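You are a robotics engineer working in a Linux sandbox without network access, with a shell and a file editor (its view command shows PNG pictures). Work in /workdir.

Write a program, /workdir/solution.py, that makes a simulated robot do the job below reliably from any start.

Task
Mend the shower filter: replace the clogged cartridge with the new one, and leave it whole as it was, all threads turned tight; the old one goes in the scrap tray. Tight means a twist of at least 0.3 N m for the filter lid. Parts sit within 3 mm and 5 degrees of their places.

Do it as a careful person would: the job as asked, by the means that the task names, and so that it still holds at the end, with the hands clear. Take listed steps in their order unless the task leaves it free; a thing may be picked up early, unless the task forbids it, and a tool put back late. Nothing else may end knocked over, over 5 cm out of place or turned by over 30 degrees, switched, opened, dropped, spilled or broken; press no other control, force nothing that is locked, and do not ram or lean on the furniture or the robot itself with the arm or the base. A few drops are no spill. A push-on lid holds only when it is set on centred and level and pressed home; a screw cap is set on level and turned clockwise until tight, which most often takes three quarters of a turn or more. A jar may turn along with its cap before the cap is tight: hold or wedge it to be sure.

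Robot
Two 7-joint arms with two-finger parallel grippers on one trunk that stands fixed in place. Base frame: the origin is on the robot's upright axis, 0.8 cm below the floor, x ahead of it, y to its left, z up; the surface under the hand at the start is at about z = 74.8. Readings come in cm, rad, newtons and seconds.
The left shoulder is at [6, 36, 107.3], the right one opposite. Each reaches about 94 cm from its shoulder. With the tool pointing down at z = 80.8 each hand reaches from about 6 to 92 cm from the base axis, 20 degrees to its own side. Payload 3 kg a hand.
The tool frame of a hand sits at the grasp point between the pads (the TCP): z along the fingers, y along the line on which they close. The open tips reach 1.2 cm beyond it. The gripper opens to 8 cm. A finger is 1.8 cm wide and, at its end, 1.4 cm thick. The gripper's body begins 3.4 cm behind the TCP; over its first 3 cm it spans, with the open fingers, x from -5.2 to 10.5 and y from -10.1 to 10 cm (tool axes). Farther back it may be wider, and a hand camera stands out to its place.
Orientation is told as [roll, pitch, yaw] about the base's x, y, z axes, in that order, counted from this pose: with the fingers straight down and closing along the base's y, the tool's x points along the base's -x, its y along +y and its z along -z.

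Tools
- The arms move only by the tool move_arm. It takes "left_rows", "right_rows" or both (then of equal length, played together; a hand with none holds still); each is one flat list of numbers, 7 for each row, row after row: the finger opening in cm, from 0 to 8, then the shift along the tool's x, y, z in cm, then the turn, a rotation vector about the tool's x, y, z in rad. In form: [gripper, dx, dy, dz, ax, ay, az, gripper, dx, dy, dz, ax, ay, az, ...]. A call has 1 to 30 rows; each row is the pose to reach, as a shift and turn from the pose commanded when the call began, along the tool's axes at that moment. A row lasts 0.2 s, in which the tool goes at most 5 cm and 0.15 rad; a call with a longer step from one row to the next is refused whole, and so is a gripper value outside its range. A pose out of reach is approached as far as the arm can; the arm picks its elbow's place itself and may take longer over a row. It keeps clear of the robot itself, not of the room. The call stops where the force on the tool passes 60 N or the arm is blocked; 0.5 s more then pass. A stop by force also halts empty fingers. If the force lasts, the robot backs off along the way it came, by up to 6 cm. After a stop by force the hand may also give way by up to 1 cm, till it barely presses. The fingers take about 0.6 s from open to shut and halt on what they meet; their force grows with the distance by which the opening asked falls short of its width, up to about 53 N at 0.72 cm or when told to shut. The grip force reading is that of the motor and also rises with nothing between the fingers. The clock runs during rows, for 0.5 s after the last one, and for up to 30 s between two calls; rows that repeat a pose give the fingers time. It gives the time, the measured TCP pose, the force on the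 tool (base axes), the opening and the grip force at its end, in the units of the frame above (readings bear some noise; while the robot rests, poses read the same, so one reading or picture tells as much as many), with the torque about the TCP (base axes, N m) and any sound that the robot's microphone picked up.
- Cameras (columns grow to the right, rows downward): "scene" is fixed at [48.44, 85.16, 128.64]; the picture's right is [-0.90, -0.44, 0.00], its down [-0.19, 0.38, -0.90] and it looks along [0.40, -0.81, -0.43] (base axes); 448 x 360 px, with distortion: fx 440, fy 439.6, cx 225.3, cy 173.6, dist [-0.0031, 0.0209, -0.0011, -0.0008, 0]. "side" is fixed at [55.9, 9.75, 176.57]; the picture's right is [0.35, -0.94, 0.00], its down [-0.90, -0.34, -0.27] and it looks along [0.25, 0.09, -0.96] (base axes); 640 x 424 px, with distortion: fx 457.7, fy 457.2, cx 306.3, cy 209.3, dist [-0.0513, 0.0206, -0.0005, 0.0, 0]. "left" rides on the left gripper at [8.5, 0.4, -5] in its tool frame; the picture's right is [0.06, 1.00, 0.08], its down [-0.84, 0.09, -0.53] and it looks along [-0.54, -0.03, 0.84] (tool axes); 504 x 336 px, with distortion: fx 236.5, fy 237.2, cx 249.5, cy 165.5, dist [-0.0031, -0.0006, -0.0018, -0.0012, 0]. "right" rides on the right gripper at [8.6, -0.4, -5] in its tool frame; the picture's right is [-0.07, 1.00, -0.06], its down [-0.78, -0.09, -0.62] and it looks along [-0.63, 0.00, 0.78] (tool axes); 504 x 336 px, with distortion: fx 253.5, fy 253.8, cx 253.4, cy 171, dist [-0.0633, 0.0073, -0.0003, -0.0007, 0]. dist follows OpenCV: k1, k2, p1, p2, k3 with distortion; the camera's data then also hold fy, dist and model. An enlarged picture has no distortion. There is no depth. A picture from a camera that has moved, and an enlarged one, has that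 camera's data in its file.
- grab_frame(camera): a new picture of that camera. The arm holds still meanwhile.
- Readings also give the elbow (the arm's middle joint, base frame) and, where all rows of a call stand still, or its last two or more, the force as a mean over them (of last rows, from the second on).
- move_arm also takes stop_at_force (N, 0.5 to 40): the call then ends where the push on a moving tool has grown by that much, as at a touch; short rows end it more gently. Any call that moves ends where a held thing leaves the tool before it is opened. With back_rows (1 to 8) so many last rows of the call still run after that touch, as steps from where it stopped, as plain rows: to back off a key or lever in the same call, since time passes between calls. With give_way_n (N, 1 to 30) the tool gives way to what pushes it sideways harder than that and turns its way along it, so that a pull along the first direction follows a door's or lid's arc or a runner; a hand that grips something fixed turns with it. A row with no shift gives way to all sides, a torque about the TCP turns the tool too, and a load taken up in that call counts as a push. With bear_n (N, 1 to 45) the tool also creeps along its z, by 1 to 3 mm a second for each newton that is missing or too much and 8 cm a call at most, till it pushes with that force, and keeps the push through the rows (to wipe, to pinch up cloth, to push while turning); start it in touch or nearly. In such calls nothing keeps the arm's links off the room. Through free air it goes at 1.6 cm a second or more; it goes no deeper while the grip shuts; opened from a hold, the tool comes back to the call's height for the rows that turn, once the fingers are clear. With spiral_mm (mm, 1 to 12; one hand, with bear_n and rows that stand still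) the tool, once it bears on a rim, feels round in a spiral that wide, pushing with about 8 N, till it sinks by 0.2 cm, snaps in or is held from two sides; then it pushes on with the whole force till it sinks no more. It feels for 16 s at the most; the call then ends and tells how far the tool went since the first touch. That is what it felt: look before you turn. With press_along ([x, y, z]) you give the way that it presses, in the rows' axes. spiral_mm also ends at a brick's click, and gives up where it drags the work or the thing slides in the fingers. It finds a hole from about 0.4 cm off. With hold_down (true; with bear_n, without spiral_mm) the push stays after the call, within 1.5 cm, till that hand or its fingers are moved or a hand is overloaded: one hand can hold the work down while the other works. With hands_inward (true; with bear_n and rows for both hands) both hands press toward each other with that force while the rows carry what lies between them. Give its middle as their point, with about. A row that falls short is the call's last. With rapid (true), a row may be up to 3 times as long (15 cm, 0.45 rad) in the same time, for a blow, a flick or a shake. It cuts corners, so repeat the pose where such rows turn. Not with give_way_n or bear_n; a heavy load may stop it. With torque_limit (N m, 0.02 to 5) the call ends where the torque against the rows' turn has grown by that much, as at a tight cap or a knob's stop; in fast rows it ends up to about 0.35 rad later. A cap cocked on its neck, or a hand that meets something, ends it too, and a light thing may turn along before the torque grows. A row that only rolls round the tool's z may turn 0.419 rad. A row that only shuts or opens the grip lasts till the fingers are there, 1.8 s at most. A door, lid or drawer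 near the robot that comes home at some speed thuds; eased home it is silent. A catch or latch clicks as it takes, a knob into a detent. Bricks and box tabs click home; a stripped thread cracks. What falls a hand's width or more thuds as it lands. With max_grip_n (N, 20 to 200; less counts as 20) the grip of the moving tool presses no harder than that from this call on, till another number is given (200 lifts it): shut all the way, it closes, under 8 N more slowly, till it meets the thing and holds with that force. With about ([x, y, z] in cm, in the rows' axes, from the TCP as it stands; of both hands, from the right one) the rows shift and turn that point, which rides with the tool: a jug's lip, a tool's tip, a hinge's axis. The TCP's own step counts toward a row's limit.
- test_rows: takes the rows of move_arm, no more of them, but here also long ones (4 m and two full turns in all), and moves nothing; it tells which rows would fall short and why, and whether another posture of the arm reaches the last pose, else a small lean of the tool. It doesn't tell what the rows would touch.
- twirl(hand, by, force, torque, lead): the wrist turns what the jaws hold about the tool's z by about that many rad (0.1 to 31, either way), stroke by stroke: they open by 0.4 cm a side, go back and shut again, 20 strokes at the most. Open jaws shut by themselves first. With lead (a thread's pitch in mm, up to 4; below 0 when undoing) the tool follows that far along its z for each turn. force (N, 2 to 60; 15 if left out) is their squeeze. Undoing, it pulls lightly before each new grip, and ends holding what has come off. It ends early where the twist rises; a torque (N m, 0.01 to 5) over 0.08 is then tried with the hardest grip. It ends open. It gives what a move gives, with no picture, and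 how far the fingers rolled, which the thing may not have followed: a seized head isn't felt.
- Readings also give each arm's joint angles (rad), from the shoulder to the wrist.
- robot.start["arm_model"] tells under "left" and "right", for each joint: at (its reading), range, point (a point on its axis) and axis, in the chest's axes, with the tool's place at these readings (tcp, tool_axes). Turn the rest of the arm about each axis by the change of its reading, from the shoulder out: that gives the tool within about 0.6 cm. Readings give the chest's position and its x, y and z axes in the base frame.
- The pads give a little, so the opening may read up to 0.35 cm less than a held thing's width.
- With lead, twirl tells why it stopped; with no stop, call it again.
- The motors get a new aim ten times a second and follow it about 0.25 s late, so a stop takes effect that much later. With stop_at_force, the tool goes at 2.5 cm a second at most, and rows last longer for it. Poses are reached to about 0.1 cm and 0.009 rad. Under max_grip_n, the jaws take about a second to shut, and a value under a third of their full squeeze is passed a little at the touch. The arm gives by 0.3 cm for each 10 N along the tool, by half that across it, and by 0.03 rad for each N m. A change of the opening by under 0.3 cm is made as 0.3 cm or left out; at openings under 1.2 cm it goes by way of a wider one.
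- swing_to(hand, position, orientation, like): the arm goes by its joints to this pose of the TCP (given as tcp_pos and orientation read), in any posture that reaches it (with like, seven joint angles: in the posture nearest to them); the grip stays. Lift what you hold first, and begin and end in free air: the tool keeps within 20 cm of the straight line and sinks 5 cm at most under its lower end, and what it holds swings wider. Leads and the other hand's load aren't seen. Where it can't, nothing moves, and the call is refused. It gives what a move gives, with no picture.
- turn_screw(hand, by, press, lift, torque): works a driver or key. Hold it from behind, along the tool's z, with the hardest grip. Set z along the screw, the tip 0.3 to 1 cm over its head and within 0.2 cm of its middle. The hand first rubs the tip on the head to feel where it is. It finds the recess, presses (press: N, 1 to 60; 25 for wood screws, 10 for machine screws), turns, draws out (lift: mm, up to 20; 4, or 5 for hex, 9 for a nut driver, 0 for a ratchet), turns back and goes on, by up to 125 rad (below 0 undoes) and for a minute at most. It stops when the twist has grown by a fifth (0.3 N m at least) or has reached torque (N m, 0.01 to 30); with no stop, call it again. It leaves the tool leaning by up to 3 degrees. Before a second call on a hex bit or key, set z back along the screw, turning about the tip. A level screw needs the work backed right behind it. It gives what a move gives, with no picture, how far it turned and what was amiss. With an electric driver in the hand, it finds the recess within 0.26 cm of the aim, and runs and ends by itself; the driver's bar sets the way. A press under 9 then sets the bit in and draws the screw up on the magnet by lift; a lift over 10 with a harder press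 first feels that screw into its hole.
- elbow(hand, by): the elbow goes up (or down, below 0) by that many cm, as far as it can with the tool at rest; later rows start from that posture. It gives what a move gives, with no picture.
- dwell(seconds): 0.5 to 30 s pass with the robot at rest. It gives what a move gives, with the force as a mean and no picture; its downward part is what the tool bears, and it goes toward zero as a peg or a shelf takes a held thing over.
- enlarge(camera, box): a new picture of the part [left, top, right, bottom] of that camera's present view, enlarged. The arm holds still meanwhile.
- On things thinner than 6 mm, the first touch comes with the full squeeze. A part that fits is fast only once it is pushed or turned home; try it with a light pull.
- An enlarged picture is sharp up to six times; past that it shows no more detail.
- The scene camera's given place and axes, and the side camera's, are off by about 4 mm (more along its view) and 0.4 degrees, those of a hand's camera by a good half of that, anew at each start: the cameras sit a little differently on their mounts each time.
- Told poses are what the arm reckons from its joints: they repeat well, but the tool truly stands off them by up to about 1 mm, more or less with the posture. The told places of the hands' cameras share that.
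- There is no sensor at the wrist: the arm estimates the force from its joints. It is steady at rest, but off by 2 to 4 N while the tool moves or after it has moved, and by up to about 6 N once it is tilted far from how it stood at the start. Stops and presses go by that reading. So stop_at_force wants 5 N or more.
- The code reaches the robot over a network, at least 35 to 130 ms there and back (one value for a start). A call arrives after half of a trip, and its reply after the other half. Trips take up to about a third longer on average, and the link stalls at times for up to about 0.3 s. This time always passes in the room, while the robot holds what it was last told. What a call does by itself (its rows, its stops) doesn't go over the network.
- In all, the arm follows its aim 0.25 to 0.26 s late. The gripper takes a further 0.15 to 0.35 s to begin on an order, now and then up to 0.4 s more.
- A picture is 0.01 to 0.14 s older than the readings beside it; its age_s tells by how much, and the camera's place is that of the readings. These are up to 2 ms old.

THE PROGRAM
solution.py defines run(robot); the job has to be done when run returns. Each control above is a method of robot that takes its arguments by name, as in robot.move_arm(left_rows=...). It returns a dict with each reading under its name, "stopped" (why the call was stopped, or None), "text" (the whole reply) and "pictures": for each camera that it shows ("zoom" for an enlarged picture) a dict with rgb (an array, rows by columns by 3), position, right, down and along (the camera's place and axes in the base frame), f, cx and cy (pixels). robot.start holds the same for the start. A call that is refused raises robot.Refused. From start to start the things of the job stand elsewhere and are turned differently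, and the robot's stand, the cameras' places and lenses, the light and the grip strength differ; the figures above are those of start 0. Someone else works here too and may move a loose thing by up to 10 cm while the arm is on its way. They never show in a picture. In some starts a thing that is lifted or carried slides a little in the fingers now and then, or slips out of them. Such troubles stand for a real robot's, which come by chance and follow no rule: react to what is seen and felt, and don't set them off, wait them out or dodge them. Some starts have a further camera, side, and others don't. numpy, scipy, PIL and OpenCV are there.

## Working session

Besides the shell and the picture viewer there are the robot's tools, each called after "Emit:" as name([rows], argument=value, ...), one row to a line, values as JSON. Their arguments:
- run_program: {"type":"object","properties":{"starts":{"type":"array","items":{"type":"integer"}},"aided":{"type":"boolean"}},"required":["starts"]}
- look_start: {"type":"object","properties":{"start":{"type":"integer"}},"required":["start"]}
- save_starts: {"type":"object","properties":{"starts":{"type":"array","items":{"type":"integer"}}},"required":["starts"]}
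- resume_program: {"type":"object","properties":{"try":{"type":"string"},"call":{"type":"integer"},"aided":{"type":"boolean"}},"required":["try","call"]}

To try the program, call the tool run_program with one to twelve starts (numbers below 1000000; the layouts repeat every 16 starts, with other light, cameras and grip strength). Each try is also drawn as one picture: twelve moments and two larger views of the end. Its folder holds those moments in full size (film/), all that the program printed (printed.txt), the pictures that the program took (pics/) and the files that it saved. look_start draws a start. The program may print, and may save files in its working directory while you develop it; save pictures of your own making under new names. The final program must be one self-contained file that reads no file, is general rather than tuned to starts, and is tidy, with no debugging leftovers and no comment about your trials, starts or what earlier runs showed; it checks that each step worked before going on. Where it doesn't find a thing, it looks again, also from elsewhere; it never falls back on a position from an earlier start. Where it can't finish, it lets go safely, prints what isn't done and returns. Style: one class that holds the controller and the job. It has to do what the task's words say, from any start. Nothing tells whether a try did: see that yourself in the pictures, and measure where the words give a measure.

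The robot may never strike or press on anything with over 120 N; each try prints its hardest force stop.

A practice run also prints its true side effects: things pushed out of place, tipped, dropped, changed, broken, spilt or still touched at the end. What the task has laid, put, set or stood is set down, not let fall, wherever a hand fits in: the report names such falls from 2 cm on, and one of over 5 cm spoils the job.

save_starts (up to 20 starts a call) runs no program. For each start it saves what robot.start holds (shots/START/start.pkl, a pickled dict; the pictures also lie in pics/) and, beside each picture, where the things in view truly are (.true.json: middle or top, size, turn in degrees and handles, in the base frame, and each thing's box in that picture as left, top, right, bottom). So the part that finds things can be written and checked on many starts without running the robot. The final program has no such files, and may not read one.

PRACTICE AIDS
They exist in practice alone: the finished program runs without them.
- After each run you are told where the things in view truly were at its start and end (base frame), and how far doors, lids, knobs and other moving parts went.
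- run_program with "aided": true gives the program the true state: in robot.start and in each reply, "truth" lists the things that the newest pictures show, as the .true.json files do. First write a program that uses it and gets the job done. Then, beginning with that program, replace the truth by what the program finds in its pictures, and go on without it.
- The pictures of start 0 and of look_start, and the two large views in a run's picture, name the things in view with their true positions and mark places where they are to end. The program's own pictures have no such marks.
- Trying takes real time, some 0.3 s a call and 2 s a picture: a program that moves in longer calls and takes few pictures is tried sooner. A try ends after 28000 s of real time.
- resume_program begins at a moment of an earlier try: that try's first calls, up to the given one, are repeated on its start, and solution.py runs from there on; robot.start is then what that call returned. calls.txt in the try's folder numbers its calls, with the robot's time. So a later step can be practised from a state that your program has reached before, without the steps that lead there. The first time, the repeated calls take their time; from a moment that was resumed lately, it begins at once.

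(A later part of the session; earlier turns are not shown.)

View /workdir/v/a.png

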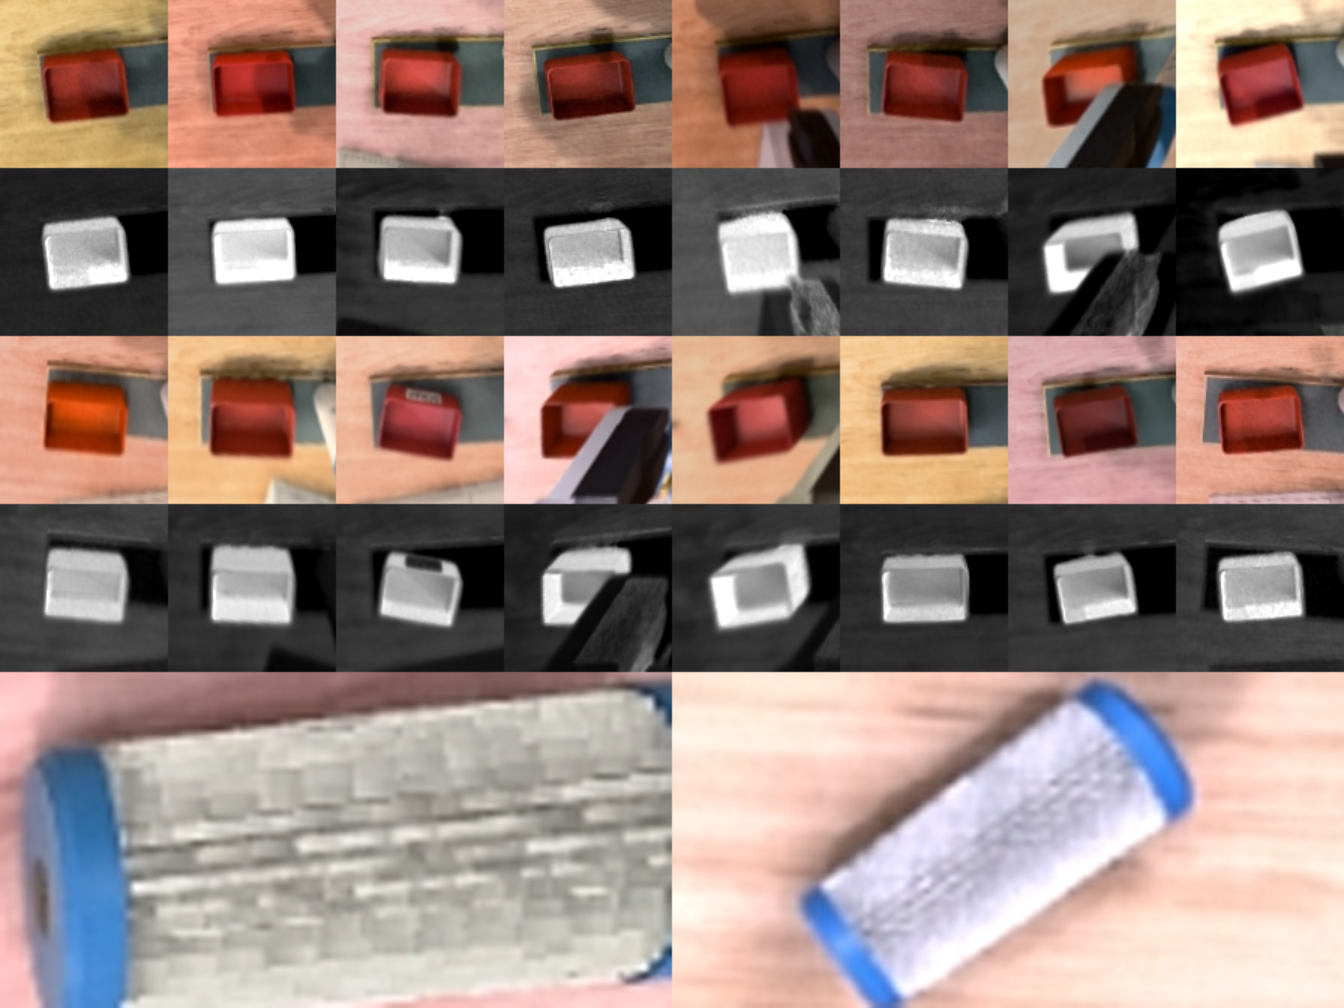

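```bash
cd /workdir && ls && cat lib.py && cat vis.py && cat mk.sh pp.sh mont.py
```

```text
e1.py
e10.py
e11.py
e12.py
e13.py
e14.py
e2.py
e3.py
e4.py
e5.py
e6.py
e7.py
e8.py
e9.py
lib.py
mk.sh
mont.py
ortho.py
pics
pp.sh
runs
shots
slip.py
solution.py
start0
t1.py
t2.py
t3.py
v
vis.py
import numpy as np, cv2, json
_log=open('log.txt','w')
def print(*a):
    _log.write(' '.join(map(str,a))+'\n'); _log.flush()
from scipy.spatial.transform import Rotation as Rot
R0=np.diag([-1.,1.,-1.])
def rpy(o): return Rot.from_euler('xyz',o).as_matrix()@R0
def to_rpy(R): return Rot.from_matrix(R@R0).as_euler('xyz')
def down(yaw): return rpy([0,0,yaw])
class Dev:
    def __init__(s,robot):
        s.r=robot; s.last=robot.start; s.truth={}
        s.cmd={}; s.grip={}
        s.note(robot.start)
        for h in('left','right'):
            s.sync(h); s.grip[h]=8.0 if robot.start[h+'_finger_force']<3 else 0.0
    def note(s,r):
        if 'left_tcp_pos' in r: s.last=r
        for t in r.get('truth',[]) or []:
            s.truth[t['name']+('_top' if 'top' in t else '')]=t
        return r
    def pose(s,h): return np.array(s.last[h+'_tcp_pos'],float),rpy(s.last[h+'_orientation'])
    def sync(s,h): s.cmd[h]=s.pose(h)
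    def show(s,h,tag=''):
        r=s.last
        extra=[l for l in r['text'].split('\n') if not l.startswith(('left_','right_','chest','t:')) and 'joints allow' not in l]
        print(tag,'t',r['t'],h,r[h+'_tcp_pos'],r[h+'_orientation'],'F',r[h+'_force'],'M',r[h+'_moment'],'open',r[h+'_opening'],r[h+'_finger_force'],'q',r[h+'_joint angles'],'stop',r['stopped'],extra)
    def go(s,h,p=None,R=None,g=None,step=3.0,turn=0.12,hold=0,tag='go',load=False,**kw):
        p0,Ra=s.cmd[h]
        p=p0 if p is None else np.array(p,float); R=Ra if R is None else R
        if g is not None: s.grip[h]=g
        d=Ra.T@(p-p0); w=Rot.from_matrix(Ra.T@R).as_rotvec()
        n=int(max(1,np.ceil(np.linalg.norm(d)/step),np.ceil(np.linalg.norm(w)/turn)))
        if n+hold>30:
            s.go(h,(p0+p)/2,Ra@Rot.from_rotvec(w/2).as_matrix(),None,step,turn,0,tag,load,**kw)
            if s.last['stopped']: return s.last
            return s.go(h,p,R,None,step,turn,hold,tag,load,**kw)
        rows=[]
        for i in range(1,n+1+hold):
            k=min(i,n)/n
            rows+=[float(s.grip[h]),*map(float,d*k),*map(float,w*k)]
        r=s.note(s.r.move_arm(**{h+'_rows':rows},**kw))
        s.cmd[h]=(p,R)
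        if r['stopped'] or not load: s.sync(h)
        s.show(h,tag)
        return r
    def roll(s,h,by,per=0.3,dz=0,hold=0,tag='roll',**kw):
        n=int(np.ceil(abs(by)/per)); rows=[]
        for i in range(1,n+1+hold):
            k=min(i,n)/n; rows+=[float(s.grip[h]),0,0,dz*k,0,0,by*k]
        p,R=s.cmd[h]
        r=s.note(s.r.move_arm(**{h+'_rows':rows},**kw))
        s.cmd[h]=(p+R[:,2]*dz,R@Rot.from_rotvec([0,0,by]).as_matrix())
        if r['stopped'] or 'bear_n' in kw: s.sync(h)
        s.show(h,tag); return r
    def tr(s,tag,names=('filter lid','filter housing'),cam='scene'):
        s.truth={}; s.look(cam)
        print('   ##',tag,*[(k,t['centre'],t['yaw'],t['tilt'],t['foot_top_z']) for k,t in s.truth.items() if k in names])
    def call(s,name,h,**kw):
        r=s.note(getattr(s.r,name)(hand=h,**kw)); s.sync(h); s.show(h,name); return r
    def look(s,cam):
        r=s.note(s.r.grab_frame(camera=cam)); return r['pictures'][cam]
    def zoom(s,cam,pic,P,half):
        d=np.array(P)-pic['position']; z=d@pic['along']
        u=pic['cx']+pic['f']*(d@pic['right'])/z; v=pic['cy']+pic['f']*(d@pic['down'])/z
        H,W=pic['rgb'].shape[:2]; a=half*pic['f']/z; b=a*H/W
        box=[max(0,u-a),max(0,v-b),min(W,u+a),min(H,v+b)]
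        return s.note(s.r.enlarge(camera=cam,box=[int(x) for x in box]))['pictures']['zoom']
    def tell(s):
        for k,t in s.truth.items(): print('   ',k,t.get('centre',t.get('top')),t['yaw'],t.get('tilt'),t.get('foot_top_z'),t['size'])
import numpy as np, cv2, json
UP=np.array([0.,0.,1.])
BLUE,BROWN,PLAIN=0,1,2
def cartridge(cap,pleats,z=0.0,hidden=0.0):
    walls=[(2.25,z+8.85,z+9.4,cap),(2.17,z+max(0.75,hidden),z+8.85,pleats)]
    rings=[(2.25,z+8.85,0),(2.24,z+9.42,1),(0.6,z+9.6,1)]
    if not hidden:
        walls.append((2.25,z+0.2,z+0.75,cap)); rings+=[(2.25,z+0.75,0),(2.24,z+0.18,-1)]
    return walls,rings,[(1.4,z+9.6,cap)]
def lid(z=0.0):
    return [(3.03,z,z+4.2,BLUE),(0.52,z+4.9,z+5.8,None)],[(3.03,z,-1 if z==0 else 0),(3.0,z+4.2,1),(0.5,z+5.8,1)],[(1.9,z+4.45,BLUE)]
BODY=[(2.9,0.2,6.9,PLAIN)],[(2.8,0.05,-1)],[]
NECK=[(2.6,7.0,8.1,PLAIN)],[(2.9,6.9,0),(2.58,8.1,0),(2.36,8.1,0)],[]
MOUTH=[(2.6,7.0,8.1,PLAIN)],[(2.9,6.9,0),(2.58,8.1,1),(2.36,8.1,1)],[]
PARTS={'lid':[lid()],'filter':[BODY,lid(7.0)],'new':[cartridge(BLUE,PLAIN)],'old':[cartridge(PLAIN,BROWN)],
 'housing':[BODY,MOUTH],'clogged':[BODY,NECK,cartridge(PLAIN,BROWN,0.85,7.3)],'loaded':[BODY,NECK,cartridge(BLUE,PLAIN,0.85,7.3)]}
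HEIGHT={'lid':5.8,'filter':12.8,'new':9.6,'old':9.6,'housing':8.1,'clogged':10.45,'loaded':10.45}
def samples(name):
    edge,tint=[],[]
    for walls,rings,tops in PARTS[name]:
        for r,z0,z1,colour in walls:
            for z in np.linspace(z0,z1,int(np.ceil((z1-z0)*1.5))+2)[1:-1]:
                edge+=[(r,z,a,0,1) for a in(-1,1)]
            for z in np.linspace(z0,z1,5)[1:-1]:
                tint+=[(r,z,a,0,colour) for a in(-0.55,0,0.55) if colour is not None]
        for r,z,face in rings:
            n=9 if r>1 else 3
            edge+=[(r,z,a,0,0) for a in np.linspace(-1,1,2*n+1)[1::2]]
            if face: edge+=[(r,z,a,face,0) for a in np.linspace(1,3,2*n+7)[1::2]]
        for r,z,colour in tops: tint+=[(r,z,a,1,colour) for a in np.linspace(-2,2,8,endpoint=False)]
    out=[np.array(x,np.float32) for x in(edge,tint)]
    for x in out: x[:,1]-=HEIGHT[name]/2
    return out
SAMPLES={k:samples(k) for k in PARTS}
def view(pic):
    rgb=np.asarray(pic['rgb'])[...,:3]; f=pic['f']
    K=np.array([[f,0,pic['cx']],[0,pic.get('fy',f),pic['cy']],[0,0,1]])
    rgb=cv2.undistort(rgb,K,np.array(pic.get('dist',[0]*5),float)).astype(np.float32)
    v={'rgb':rgb,'at':np.array(pic['position'],np.float32),'P':(K@np.array([pic['right'],pic['down'],pic['along']])).astype(np.float32),'edges':[]}
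    for blur in(2.2,0.8):
        g=cv2.GaussianBlur(np.log(rgb+25),(0,0),blur)
        gx=cv2.Sobel(g,-1,1,0)*blur/8; gy=cv2.Sobel(g,-1,0,1)*blur/8
        power=(gx*gx+gy*gy).sum(2)+1e-9; k=1/(power+0.05*np.sqrt(power))
        v['edges'].append(np.dstack([(gx*gx-gy*gy).sum(2)*k,2*(gx*gy).sum(2)*k]).astype(np.float32))
    s=cv2.GaussianBlur(rgb,(0,0),1.0); cool=(s[...,2]-s[...,0])/(s[...,2]+s[...,0]+10); light=s.mean(2)
    blue=np.clip((cool-0.2)/0.15,0,1)
    brown=np.clip((0.55-light/np.median(light))/0.15,0,1)*np.clip((-cool-0.1)/0.15,0,1)
    v['tints']=np.dstack([blue,brown,1-blue]).astype(np.float32)
    return v
def project(v,pts,c,u,s):
    r,z,a,face,kind=pts.T
    d=v['at']-c; h=(d*u).sum(1,keepdims=True); e1=d-h*u; rho=np.linalg.norm(e1,axis=1,keepdims=True)+1e-6; e1=e1/rho; e2=np.cross(u,e1)
    r=r*s; z=z*s; limb=np.arccos(np.minimum(r/rho,1)); a=(a+2)%4-2
    th=np.sign(a)*(np.minimum(abs(a),1)*limb+np.maximum(abs(a)-1,0)*(np.pi-limb)); co,si=np.cos(th),np.sin(th)
    C,U,A,B=[(x@v['P'].T).T[:,:,None] for x in(-d,u,e1,e2)]
    q=C+z*U+r*(co*A+si*B); w=np.maximum(q[2],0.5); x,y=q[0]/w,q[1]/w
    t=kind*U+(1-kind)*(co*B-si*A)
    return x,y,t[0]-x*t[2],t[1]-y*t[2],(face*(h-z)>=0)
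def lookup(m,x,y): return cv2.remap(m,x.astype(np.float32),y.astype(np.float32),cv2.INTER_LINEAR)
def tint_score(v,name,c,u,s):
    pts=SAMPLES[name][1]; x,y,_,_,seen=project(v,pts,c,u,s); m=lookup(v['tints'],x,y); kinds=pts[:,4].astype(int)
    val=m[:,np.arange(len(pts)),kinds]*seen
    return np.prod([val[:,kinds==k].sum(1)/seen[:,kinds==k].sum(1) for k in set(kinds)],axis=0)
def edge_score(v,name,c,u,s,fine):
    x,y,tx,ty,seen=project(v,SAMPLES[name][0],c,u,s); m=lookup(v['edges'][fine],x,y)
    return ((m[...,0]*(ty*ty-tx*tx)-2*m[...,1]*tx*ty)/(tx*tx+ty*ty+1e-9)*seen).sum(1)/seen.sum(1)
def unpack(p):
    p=np.atleast_2d(p).astype(np.float32); u=p[:,3:6]/np.linalg.norm(p[:,3:6],axis=1,keepdims=True); return p[:,:3],u,p[:,6:7]
def score(views,name,p,fine):
    a=unpack(p); return np.mean([edge_score(v,name,*a,fine)+0.3*tint_score(v,name,*a) for v in views],axis=0)
def refine(views,name,pose,spread,rng=np.random.default_rng(0)):
    pose=np.array(pose,float); basis=np.array(spread,float); mean=np.zeros(len(basis)); cov=np.eye(len(basis))
    for k in range(14):
        d=rng.multivariate_normal(mean,cov,120); d[0]=mean
        sc=score(views,name,pose+d@basis,int(k>=5))-0.002*(d*d).sum(1); top=d[np.argsort(-sc)[:14]]
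        cov=0.2*cov+0.8*(top-mean).T@(top-mean)/len(top); mean=top.mean(0)
    p=pose+mean@basis; p[3:6]/=np.linalg.norm(p[3:6]); return p,float(score(views,name,p,1)[0])
def draw(v,name,p,k=2):
    im=cv2.resize(v['rgb'].astype(np.uint8),None,fx=k,fy=k,interpolation=cv2.INTER_CUBIC)
    x,y,tx,ty,seen=project(v,SAMPLES[name][0],*unpack(p))
    for a,b,c,d,e in zip(x[0],y[0],tx[0],ty[0],seen[0]):
        n=3/np.hypot(c,d)
        if e and abs(a)<5000 and abs(b)<5000: cv2.line(im,(int((a+.5)*k-c*n),int((b+.5)*k-d*n)),(int((a+.5)*k+c*n),int((b+.5)*k+d*n)),(0,255,0),1)
    return im
def load(f):
    from PIL import Image
    p=json.load(open(f.replace('.png','.json'))); p['rgb']=np.array(Image.open(f).convert('RGB')); return p

def search(v,name,box,level,s,lying=False,step=1.0,keep=6,ds=0.0):
    X,Y=np.meshgrid(np.arange(box[0],box[1],step),np.arange(box[2],box[3],step)); n=X.size
    R=3.0 if name not in('new','old') else 2.25
    axes=[(np.cos(a),np.sin(a),0) for a in np.arange(24)*np.pi/12] if lying else [UP]
    z=level+s*(R if lying else HEIGHT[name]/2)
    P=[np.column_stack([X.ravel(),Y.ravel(),np.full(n,z),np.tile(u,(n,1)),np.full(n,s)]) for u in axes]
    S=np.concatenate([score([v],name,p,0) for p in P]); P=np.vstack(P)
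    out=[]; I=np.eye(7)
    for k in range(keep):
        p=P[np.argmax(S)]
        S[(np.linalg.norm(P[:,:2]-p[:2],axis=1)<2.5)&(P[:,3:6]@p[3:6]>0.7)]=-9
        spread=[I[0]*.6,I[1]*.6,I[2]*.5]+([I[6]*ds] if ds else [])
        if lying: spread+=[I[5]*.08,(I[4]*p[3]-I[3]*p[4])*.15]
        out.append(refine([v],name,p,spread))
    return sorted(out,key=lambda o:-o[1])
#!/bin/bash
cat lib.py $1 > solution.py
#!/bin/bash
sed -E 's/ q \[[^]]*\]//; s/stop None//; s/ \[\]$//' $1/log.txt | cut -c1-${2:-230}
import sys
from PIL import Image, ImageDraw
def mont(files,out,cols=3,scale=1.0):
    ims=[Image.open(f).convert('RGB') for f in files]
    w=int(max(i.size[0] for i in ims)*scale); h=int(max(i.size[1] for i in ims)*scale)
    rows=(len(ims)+cols-1)//cols
    M=Image.new('RGB',(w*cols,h*rows))
    d=ImageDraw.Draw(M)
    for i,(im,f) in enumerate(zip(ims,files)):
        im=im.resize((int(im.size[0]*scale),int(im.size[1]*scale)),Image.LANCZOS)
        M.paste(im,((i%cols)*w,(i//cols)*h))
        d.text(((i%cols)*w+3,(i//cols)*h+3),'/'.join(f.split('/')[-3:]),fill=(0,255,0))
    M.save(out)
if __name__=='__main__':
    mont(sys.argv[4:],sys.argv[1],int(sys.argv[2]),float(sys.argv[3]))
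```

```bash
cd /workdir && for f in e9.py e10.py e14.py t3.py t2.py; do echo "#### $f"; cat $f; done; ls runs; cat shots/0/pics/*side*.true.json | head -80
```

```text
#### e9.py
def side(s): return Rot.from_euler('x',-s*np.pi/2).as_matrix()@down(-s*np.pi/2)
def run(robot):
    d=Dev(robot); sc=d.look('scene')
    C=('filter housing','new cartridge')
    T=74.8; HB=17.5
    c=np.array([66.9,3.6])
    h='left'; o='right'; n=np.array([77.1,31.0]); top=85.6
    d.go(h,[*n,top+8],down(0))
    d.go(h,[*n,top-0.7],step=1.5,stop_at_force=8)
    d.go(h,g=0,hold=2,max_grip_n=200)
    d.go(h,[*n,top+7.5],step=2); d.go(h,[*c,top+7.5],step=2)
    d.tr('over',C)
    d.go(h,[*c,83.5],step=0.4,stop_at_force=8); d.tr('in',C)
    for k in range(12):
        r=d.go(h,d.cmd[h][0]-[0,0,0.4],hold=2,load=True)
        if r['left_force'][2]>42: break
    d.tr('pushed',C)
    d.go(h,[*c,d.pose(h)[0][2]],step=0.3,hold=2)
    d.go(h,g=8,hold=2); d.tr('free',C)
    d.go(h,[*c,92])
    l=np.array([65.8,13.6]); g=74.8+5.8-2.7
    d.go(h,[*l,88],down(1.1)); d.tr('lid'); l=np.array(d.truth['filter lid']['centre'][:2]); d.go(h,[*l,88],down(1.1)); d.go(h,[*l,g],step=1.5,stop_at_force=8)
    d.go(h,g=0,hold=2,max_grip_n=25)
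    d.go(h,[*l,90]); d.go(h,[*c,90]); d.go(h,[*c,84],step=0.3,stop_at_force=6); d.tr('lid on')
    for k in range(4):
        p=d.cmd[h][0]; d.go(h,p-[0,0,0.6],load=True)
        for j in range(4):
            d.roll(h,1.2,0.25,dz=0.057); d.tr('stroke')
        d.go(h,d.cmd[h][0]+[0,0,0.6])
        if k==3: break
        d.go(h,g=8,hold=1); d.roll(h,-4.8,0.4); d.go(h,[*c,d.cmd[h][0][2]]); d.go(h,g=0,hold=2)
    d.go(h,g=8,hold=1); d.roll(h,-2.5,0.4); d.go(h,[*c,d.cmd[h][0][2]],down(0.3)); d.go(h,g=0,hold=2,max_grip_n=200)
    d.go(o,[67,-28,102],down(0)); d.go(o,[67,-20,102],side(-1)); zh=T+HB+1.7
    d.go(h,d.cmd[h][0]+[0,0,HB],step=2)
    d.go(o,[c[0],c[1]-12,zh],side(-1)); d.go(o,[c[0],c[1]-0.3,zh],side(-1),step=1.5,stop_at_force=8); d.go(o,g=0,hold=2,max_grip_n=200)
    d.tr('held')
    for k in range(14):
        d.roll(h,0.03,0.015,hold=2); d.show(o,'    holder')
        if k%3==2: d.tr('tight')
#### e10.py
def side(s): return Rot.from_euler('x',-s*np.pi/2).as_matrix()@down(-s*np.pi/2)
def run(robot):
    d=Dev(robot); sc=d.look('scene')
    T=74.8; HB=17.5
    c=np.array([66.8,3.6])
    h='left'; o='right'
    g=74.8+5.8-2.7
    d.look(h)
    d.go(h,d.cmd[h][0]+[0,0,10]); d.tr('lid'); l=np.array(d.truth['filter lid']['centre'][:2]); d.go(h,[*l,88],down(1.1)); d.look(h); d.go(h,[*l,g],step=1.5,stop_at_force=8)
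    d.look(h)
    d.go(h,g=0,hold=2,max_grip_n=25); d.look(h)
    d.go(h,[*l,91]); d.look(h); d.go(h,[*c,91]); d.look(h); d.go(h,[*c,84],step=0.3,stop_at_force=6); d.tr('lid on'); d.look(h)
    for k in range(4):
        p=d.cmd[h][0]; d.go(h,p-[0,0,0.6],load=True)
        for j in range(4):
            d.roll(h,1.2,0.25,dz=0.057); d.tr('stroke')
        d.go(h,d.cmd[h][0]+[0,0,0.6])
        if k==3: break
        d.go(h,g=8,hold=1); d.roll(h,-4.8,0.4); d.go(h,[*c,d.cmd[h][0][2]]); d.go(h,g=0,hold=2)
    d.go(h,g=8,hold=1); d.roll(h,-2.5,0.4); d.go(h,[*c,d.cmd[h][0][2]],down(0.3)); d.go(h,g=0,hold=2,max_grip_n=200)
    d.go(o,[67,-28,102],down(0)); d.go(o,[67,-20,102],side(-1)); zh=T+HB+1.7
    d.go(h,d.cmd[h][0]+[0,0,HB],step=2)
    d.go(o,[c[0],c[1]-12,zh],side(-1)); d.look(o); d.go(o,[c[0],c[1]-0.3,zh],side(-1),step=1.5,stop_at_force=8); d.go(o,g=0,hold=2,max_grip_n=200)
    d.tr('held'); d.look(o)
    for k in range(16):
        d.roll(h,0.03,0.015,hold=2,); d.show(o,'    holder')
        if k%3==2: d.tr('tight')
#### e14.py
def att(yaw,a=0): return down(yaw)@Rot.from_rotvec([0,-a,0]).as_matrix()
def path(d,h,p,A,B,n=3,**kw):
    p0=d.cmd[h][0].copy()
    for k in range(1,n+1):
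        f=k/n; d.go(h,p0+(np.array(p)-p0)*f,att(A[0]+(B[0]-A[0])*f,A[1]+(B[1]-A[1])*f),**kw)
def swing(d,h,c,z,y0,y1,a,per,**kw):
    p0,R0=d.cmd[h]; n=int(np.ceil(abs(y1-y0)/per)); rows=[]
    for i in range(1,n+1):
        Q=Rot.from_euler('z',(y1-y0)*i/n).as_matrix(); C=np.array([*c,z])
        rows+=[d.grip[h],*map(float,R0.T@(C+Q@(p0-C)-p0)),*map(float,Rot.from_matrix(R0.T@Q@R0).as_rotvec())]
    r=d.note(d.r.move_arm(**{h+'_rows':rows},**kw)); d.cmd[h]=(C+Q@(p0-C),Q@R0)
    if r['stopped']: d.sync(h)
    d.show(h,'swing'); d.show('left','     holder'); return r
def run(robot):
    d=Dev(robot); T=74.8; H=np.pi/2
    c=np.array([79.7,14.2]); top=88.7; W=np.array([65.0,0.0])
    h='left'; R=att(-0.3,0.1)
    d.go('right',[52,-38,105],down(0))
    d.go(h,[*c,top+6],R); d.go(h,[*c,top-2.7],step=1.5,stop_at_force=8); d.go(h,g=0,hold=2,max_grip_n=200)
    d.go(h,[*c,top-2.0]); d.go(h,[*W,top-2.0],step=2); d.go(h,[*W,top-5],step=0.25,stop_at_force=6); d.go(h,g=8,hold=1); d.go(h,[*W,T+20])
    d.tr('down')
    path(d,h,[W[0],16,T+18],(-0.3,0.1),(H,-1.45))
    d.go(h,[W[0],12,T+5.3]); p=d.look(h); d.zoom(h,p,[*W,T+6.5],12)
    d.go(h,[W[0],0.5,T+5.3],step=1,stop_at_force=8); d.go(h,g=0,hold=2); d.tr('held'); d.look(h)
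    h='right'; a=0.92; z=T+9.7; y0=H-0.45
    path(d,h,[W[0],-12,T+20],(0,0),(y0,a))
    R=att(y0,a); d.go(h,np.array([*W,z])-R[:,2]*8); p=d.look(h)
    d.go(h,np.array([*W,z]),step=1,stop_at_force=8); d.go(h,g=0,hold=2,max_grip_n=200); d.tr('gripped'); d.look(h)
    for cam in('scene','side'):
        p=d.look(cam); d.zoom(cam,p,[65,0,T+9],18)
    for k in range(6):
        swing(d,h,W,z,0,0.15,a,0.05); d.tr('open')
    for k in range(6):
        swing(d,h,W,z,0,-0.1,a,0.05); d.tr('close')
    r=swing(d,h,W,z,0,-0.45,a,0.02,torque_limit=0.6); d.tr('limit')
    d.go(h,hold=2,load=True)
    for k in range(8):
        swing(d,h,W,z,0,-0.04,a,0.01); d.tr('more')
#### t3.py
from vis import *
import glob,pickle
tiles=[]
for st in range(16):
    T={}
    for f in glob.glob(f'shots/{st}/pics/*.true.json'):
        for t in json.load(open(f))['things']:
            T[t['name']+('_top' if 'top' in t else '')]=t
    d=pickle.load(open(f'shots/{st}/start.pkl','rb'))
    t=T['scrap tray_top']
    row=[]
    for cam in('left','right'):
        v=view(load(f'shots/{st}/pics/000_{cam}.png'))
        X,Y=np.meshgrid(np.arange(-14,14,.25)+t['top'][0],np.arange(-14,14,.25)+t['top'][1],indexing='ij')
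        q=(np.dstack([X,Y,0*X+t['top'][2]+1.2])-v['at'])@v['P'].T
        im=lookup(v['rgb'],q[...,0]/q[...,2],q[...,1]/q[...,2])
        red=lambda s:(s[...,0]-s[...,1])/(s[...,0]+s[...,1]+10)
        r=red(im); row.append((im.mean(),im,r,np.median(red(v['rgb']))))
    _,im,r,m=max(row,key=lambda a:(a[1].sum(2)>0).mean())
    print(st,d['left_orientation'],d['right_orientation'],t['size'],'wood',round(m,2),'tray',np.percentile(r[44:68,40:72],[10,50,90]).round(2))
    tiles.append(np.vstack([im,np.dstack([np.clip(r*400,0,255)]*3)]))
a=np.vstack([np.hstack(tiles[:8]),np.hstack(tiles[8:])]).astype(np.uint8)
b=[cv2.resize(load(f)['rgb'][y:y+56,x:x+112],None,fx=4,fy=4,interpolation=cv2.INTER_CUBIC) for f,x,y in(('runs/013_start2/pics/059_left.png',290,100),('runs/013_start7/pics/059_left.png',300,78))]
cv2.imwrite('v/a.png',cv2.resize(np.vstack([a,np.hstack(b)]),None,fx=1.5,fy=1.5)[...,::-1])
#### t2.py
from vis import *
import time,glob
for st in range(16):
    T={}
    for f in glob.glob(f'shots/{st}/pics/*.true.json'):
        for t in json.load(open(f))['things']:
            if 'centre' in t: T[t['name']]=t
    line=f'{st:2d}'
    for cam in('left','right'):
        v=view(load(f'shots/{st}/pics/000_{cam}.png'))
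        for name,k in(('filter','filter lid'),('new','new cartridge')):
            t=time.time(); o=search(v,name,(45,96,-60,75),75.3,0.96,ds=0.04)
            good=[a for a in o if np.linalg.norm(a[0][:2]-T[k]['centre'][:2])<2.5]; bad=[a for a in o if np.linalg.norm(a[0][:2]-T[k]['centre'][:2])>=2.5]
            line+=f' | {cam[0]} {name[:3]} '+(f'{good[0][1]:.2f} e{np.linalg.norm(good[0][0][:2]-T[k]["centre"][:2]):.1f}' if good else '---------')+(f' bad {bad[0][1]:.2f}' if bad else '')
    print(line,round(time.time()-t,2))
for f,name,T,s in(('013_start2/pics/062_left','new',74.9,.935),('013_start2/pics/059_left','new',74.9,.935),('013_start7/pics/059_left','new',73.6,.95),('013_start7/pics/059_left','filter',73.6,.95),('013_start10/pics/091_left','new',74.5,1),('013_start7/pics/026_left','filter',73.6,.95)):
    v=view(load(f'runs/{f}.png')); t=time.time()
    for ly in(0,1):
        o=search(v,name,(45,96,-60,75),T+.5,s,ly); print(f,name,ly,[(np.round(a[0][:6],1).tolist(),round(a[1],2)) for a in o[:2]],round(time.time()-t,2))
002_start0
003_start0
004_start12
004_start14
004_start3
005_start12
006_start12
007_start12
008_start12
009_start12
010_start12
011_start12
012_start12
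013_start1
013_start10
013_start11
013_start13
013_start15
013_start2
013_start4
013_start5
013_start6
013_start7
013_start8
013_start9
014_start10
014_start13
014_start2
014_start5
014_start6
014_start7
014_start9
015_start12
016_start12
{"time_s": 0.0, "things": [{"name": "new cartridge", "centre": [74.9, 33.3, 80.8], "size": [4.5, 4.5, 9.6], "yaw": -83.0, "tilt": 0, "foot_top_z": [76.0, 85.6], "box": [221, 194, 248, 225]}, {"name": "filter lid", "centre": [78.9, 15.1, 86.1], "size": [6.1, 6.1, 5.8], "yaw": -121.0, "tilt": 0, "foot_top_z": [83.2, 89.0], "box": [305, 201, 336, 234]}, {"name": "scrap tray", "top": [82.0, -5.0, 76.4], "size": [12.1, 8.2], "yaw": 97.0}, {"name": "scrap tray", "centre": [82.0, -5.0, 77.6], "size": [13.1, 9.3, 3.1], "yaw": 97.0, "tilt": 0, "foot_top_z": [76.0, 79.1], "box": [376, 216, 444, 271]}, {"name": "filter housing", "centre": [78.9, 15.1, 80.1], "size": [5.8, 5.8, 8.1], "yaw": -74.0, "tilt": 0, "foot_top_z": [76.0, 84.1], "box": [306, 224, 332, 240]}]}
```

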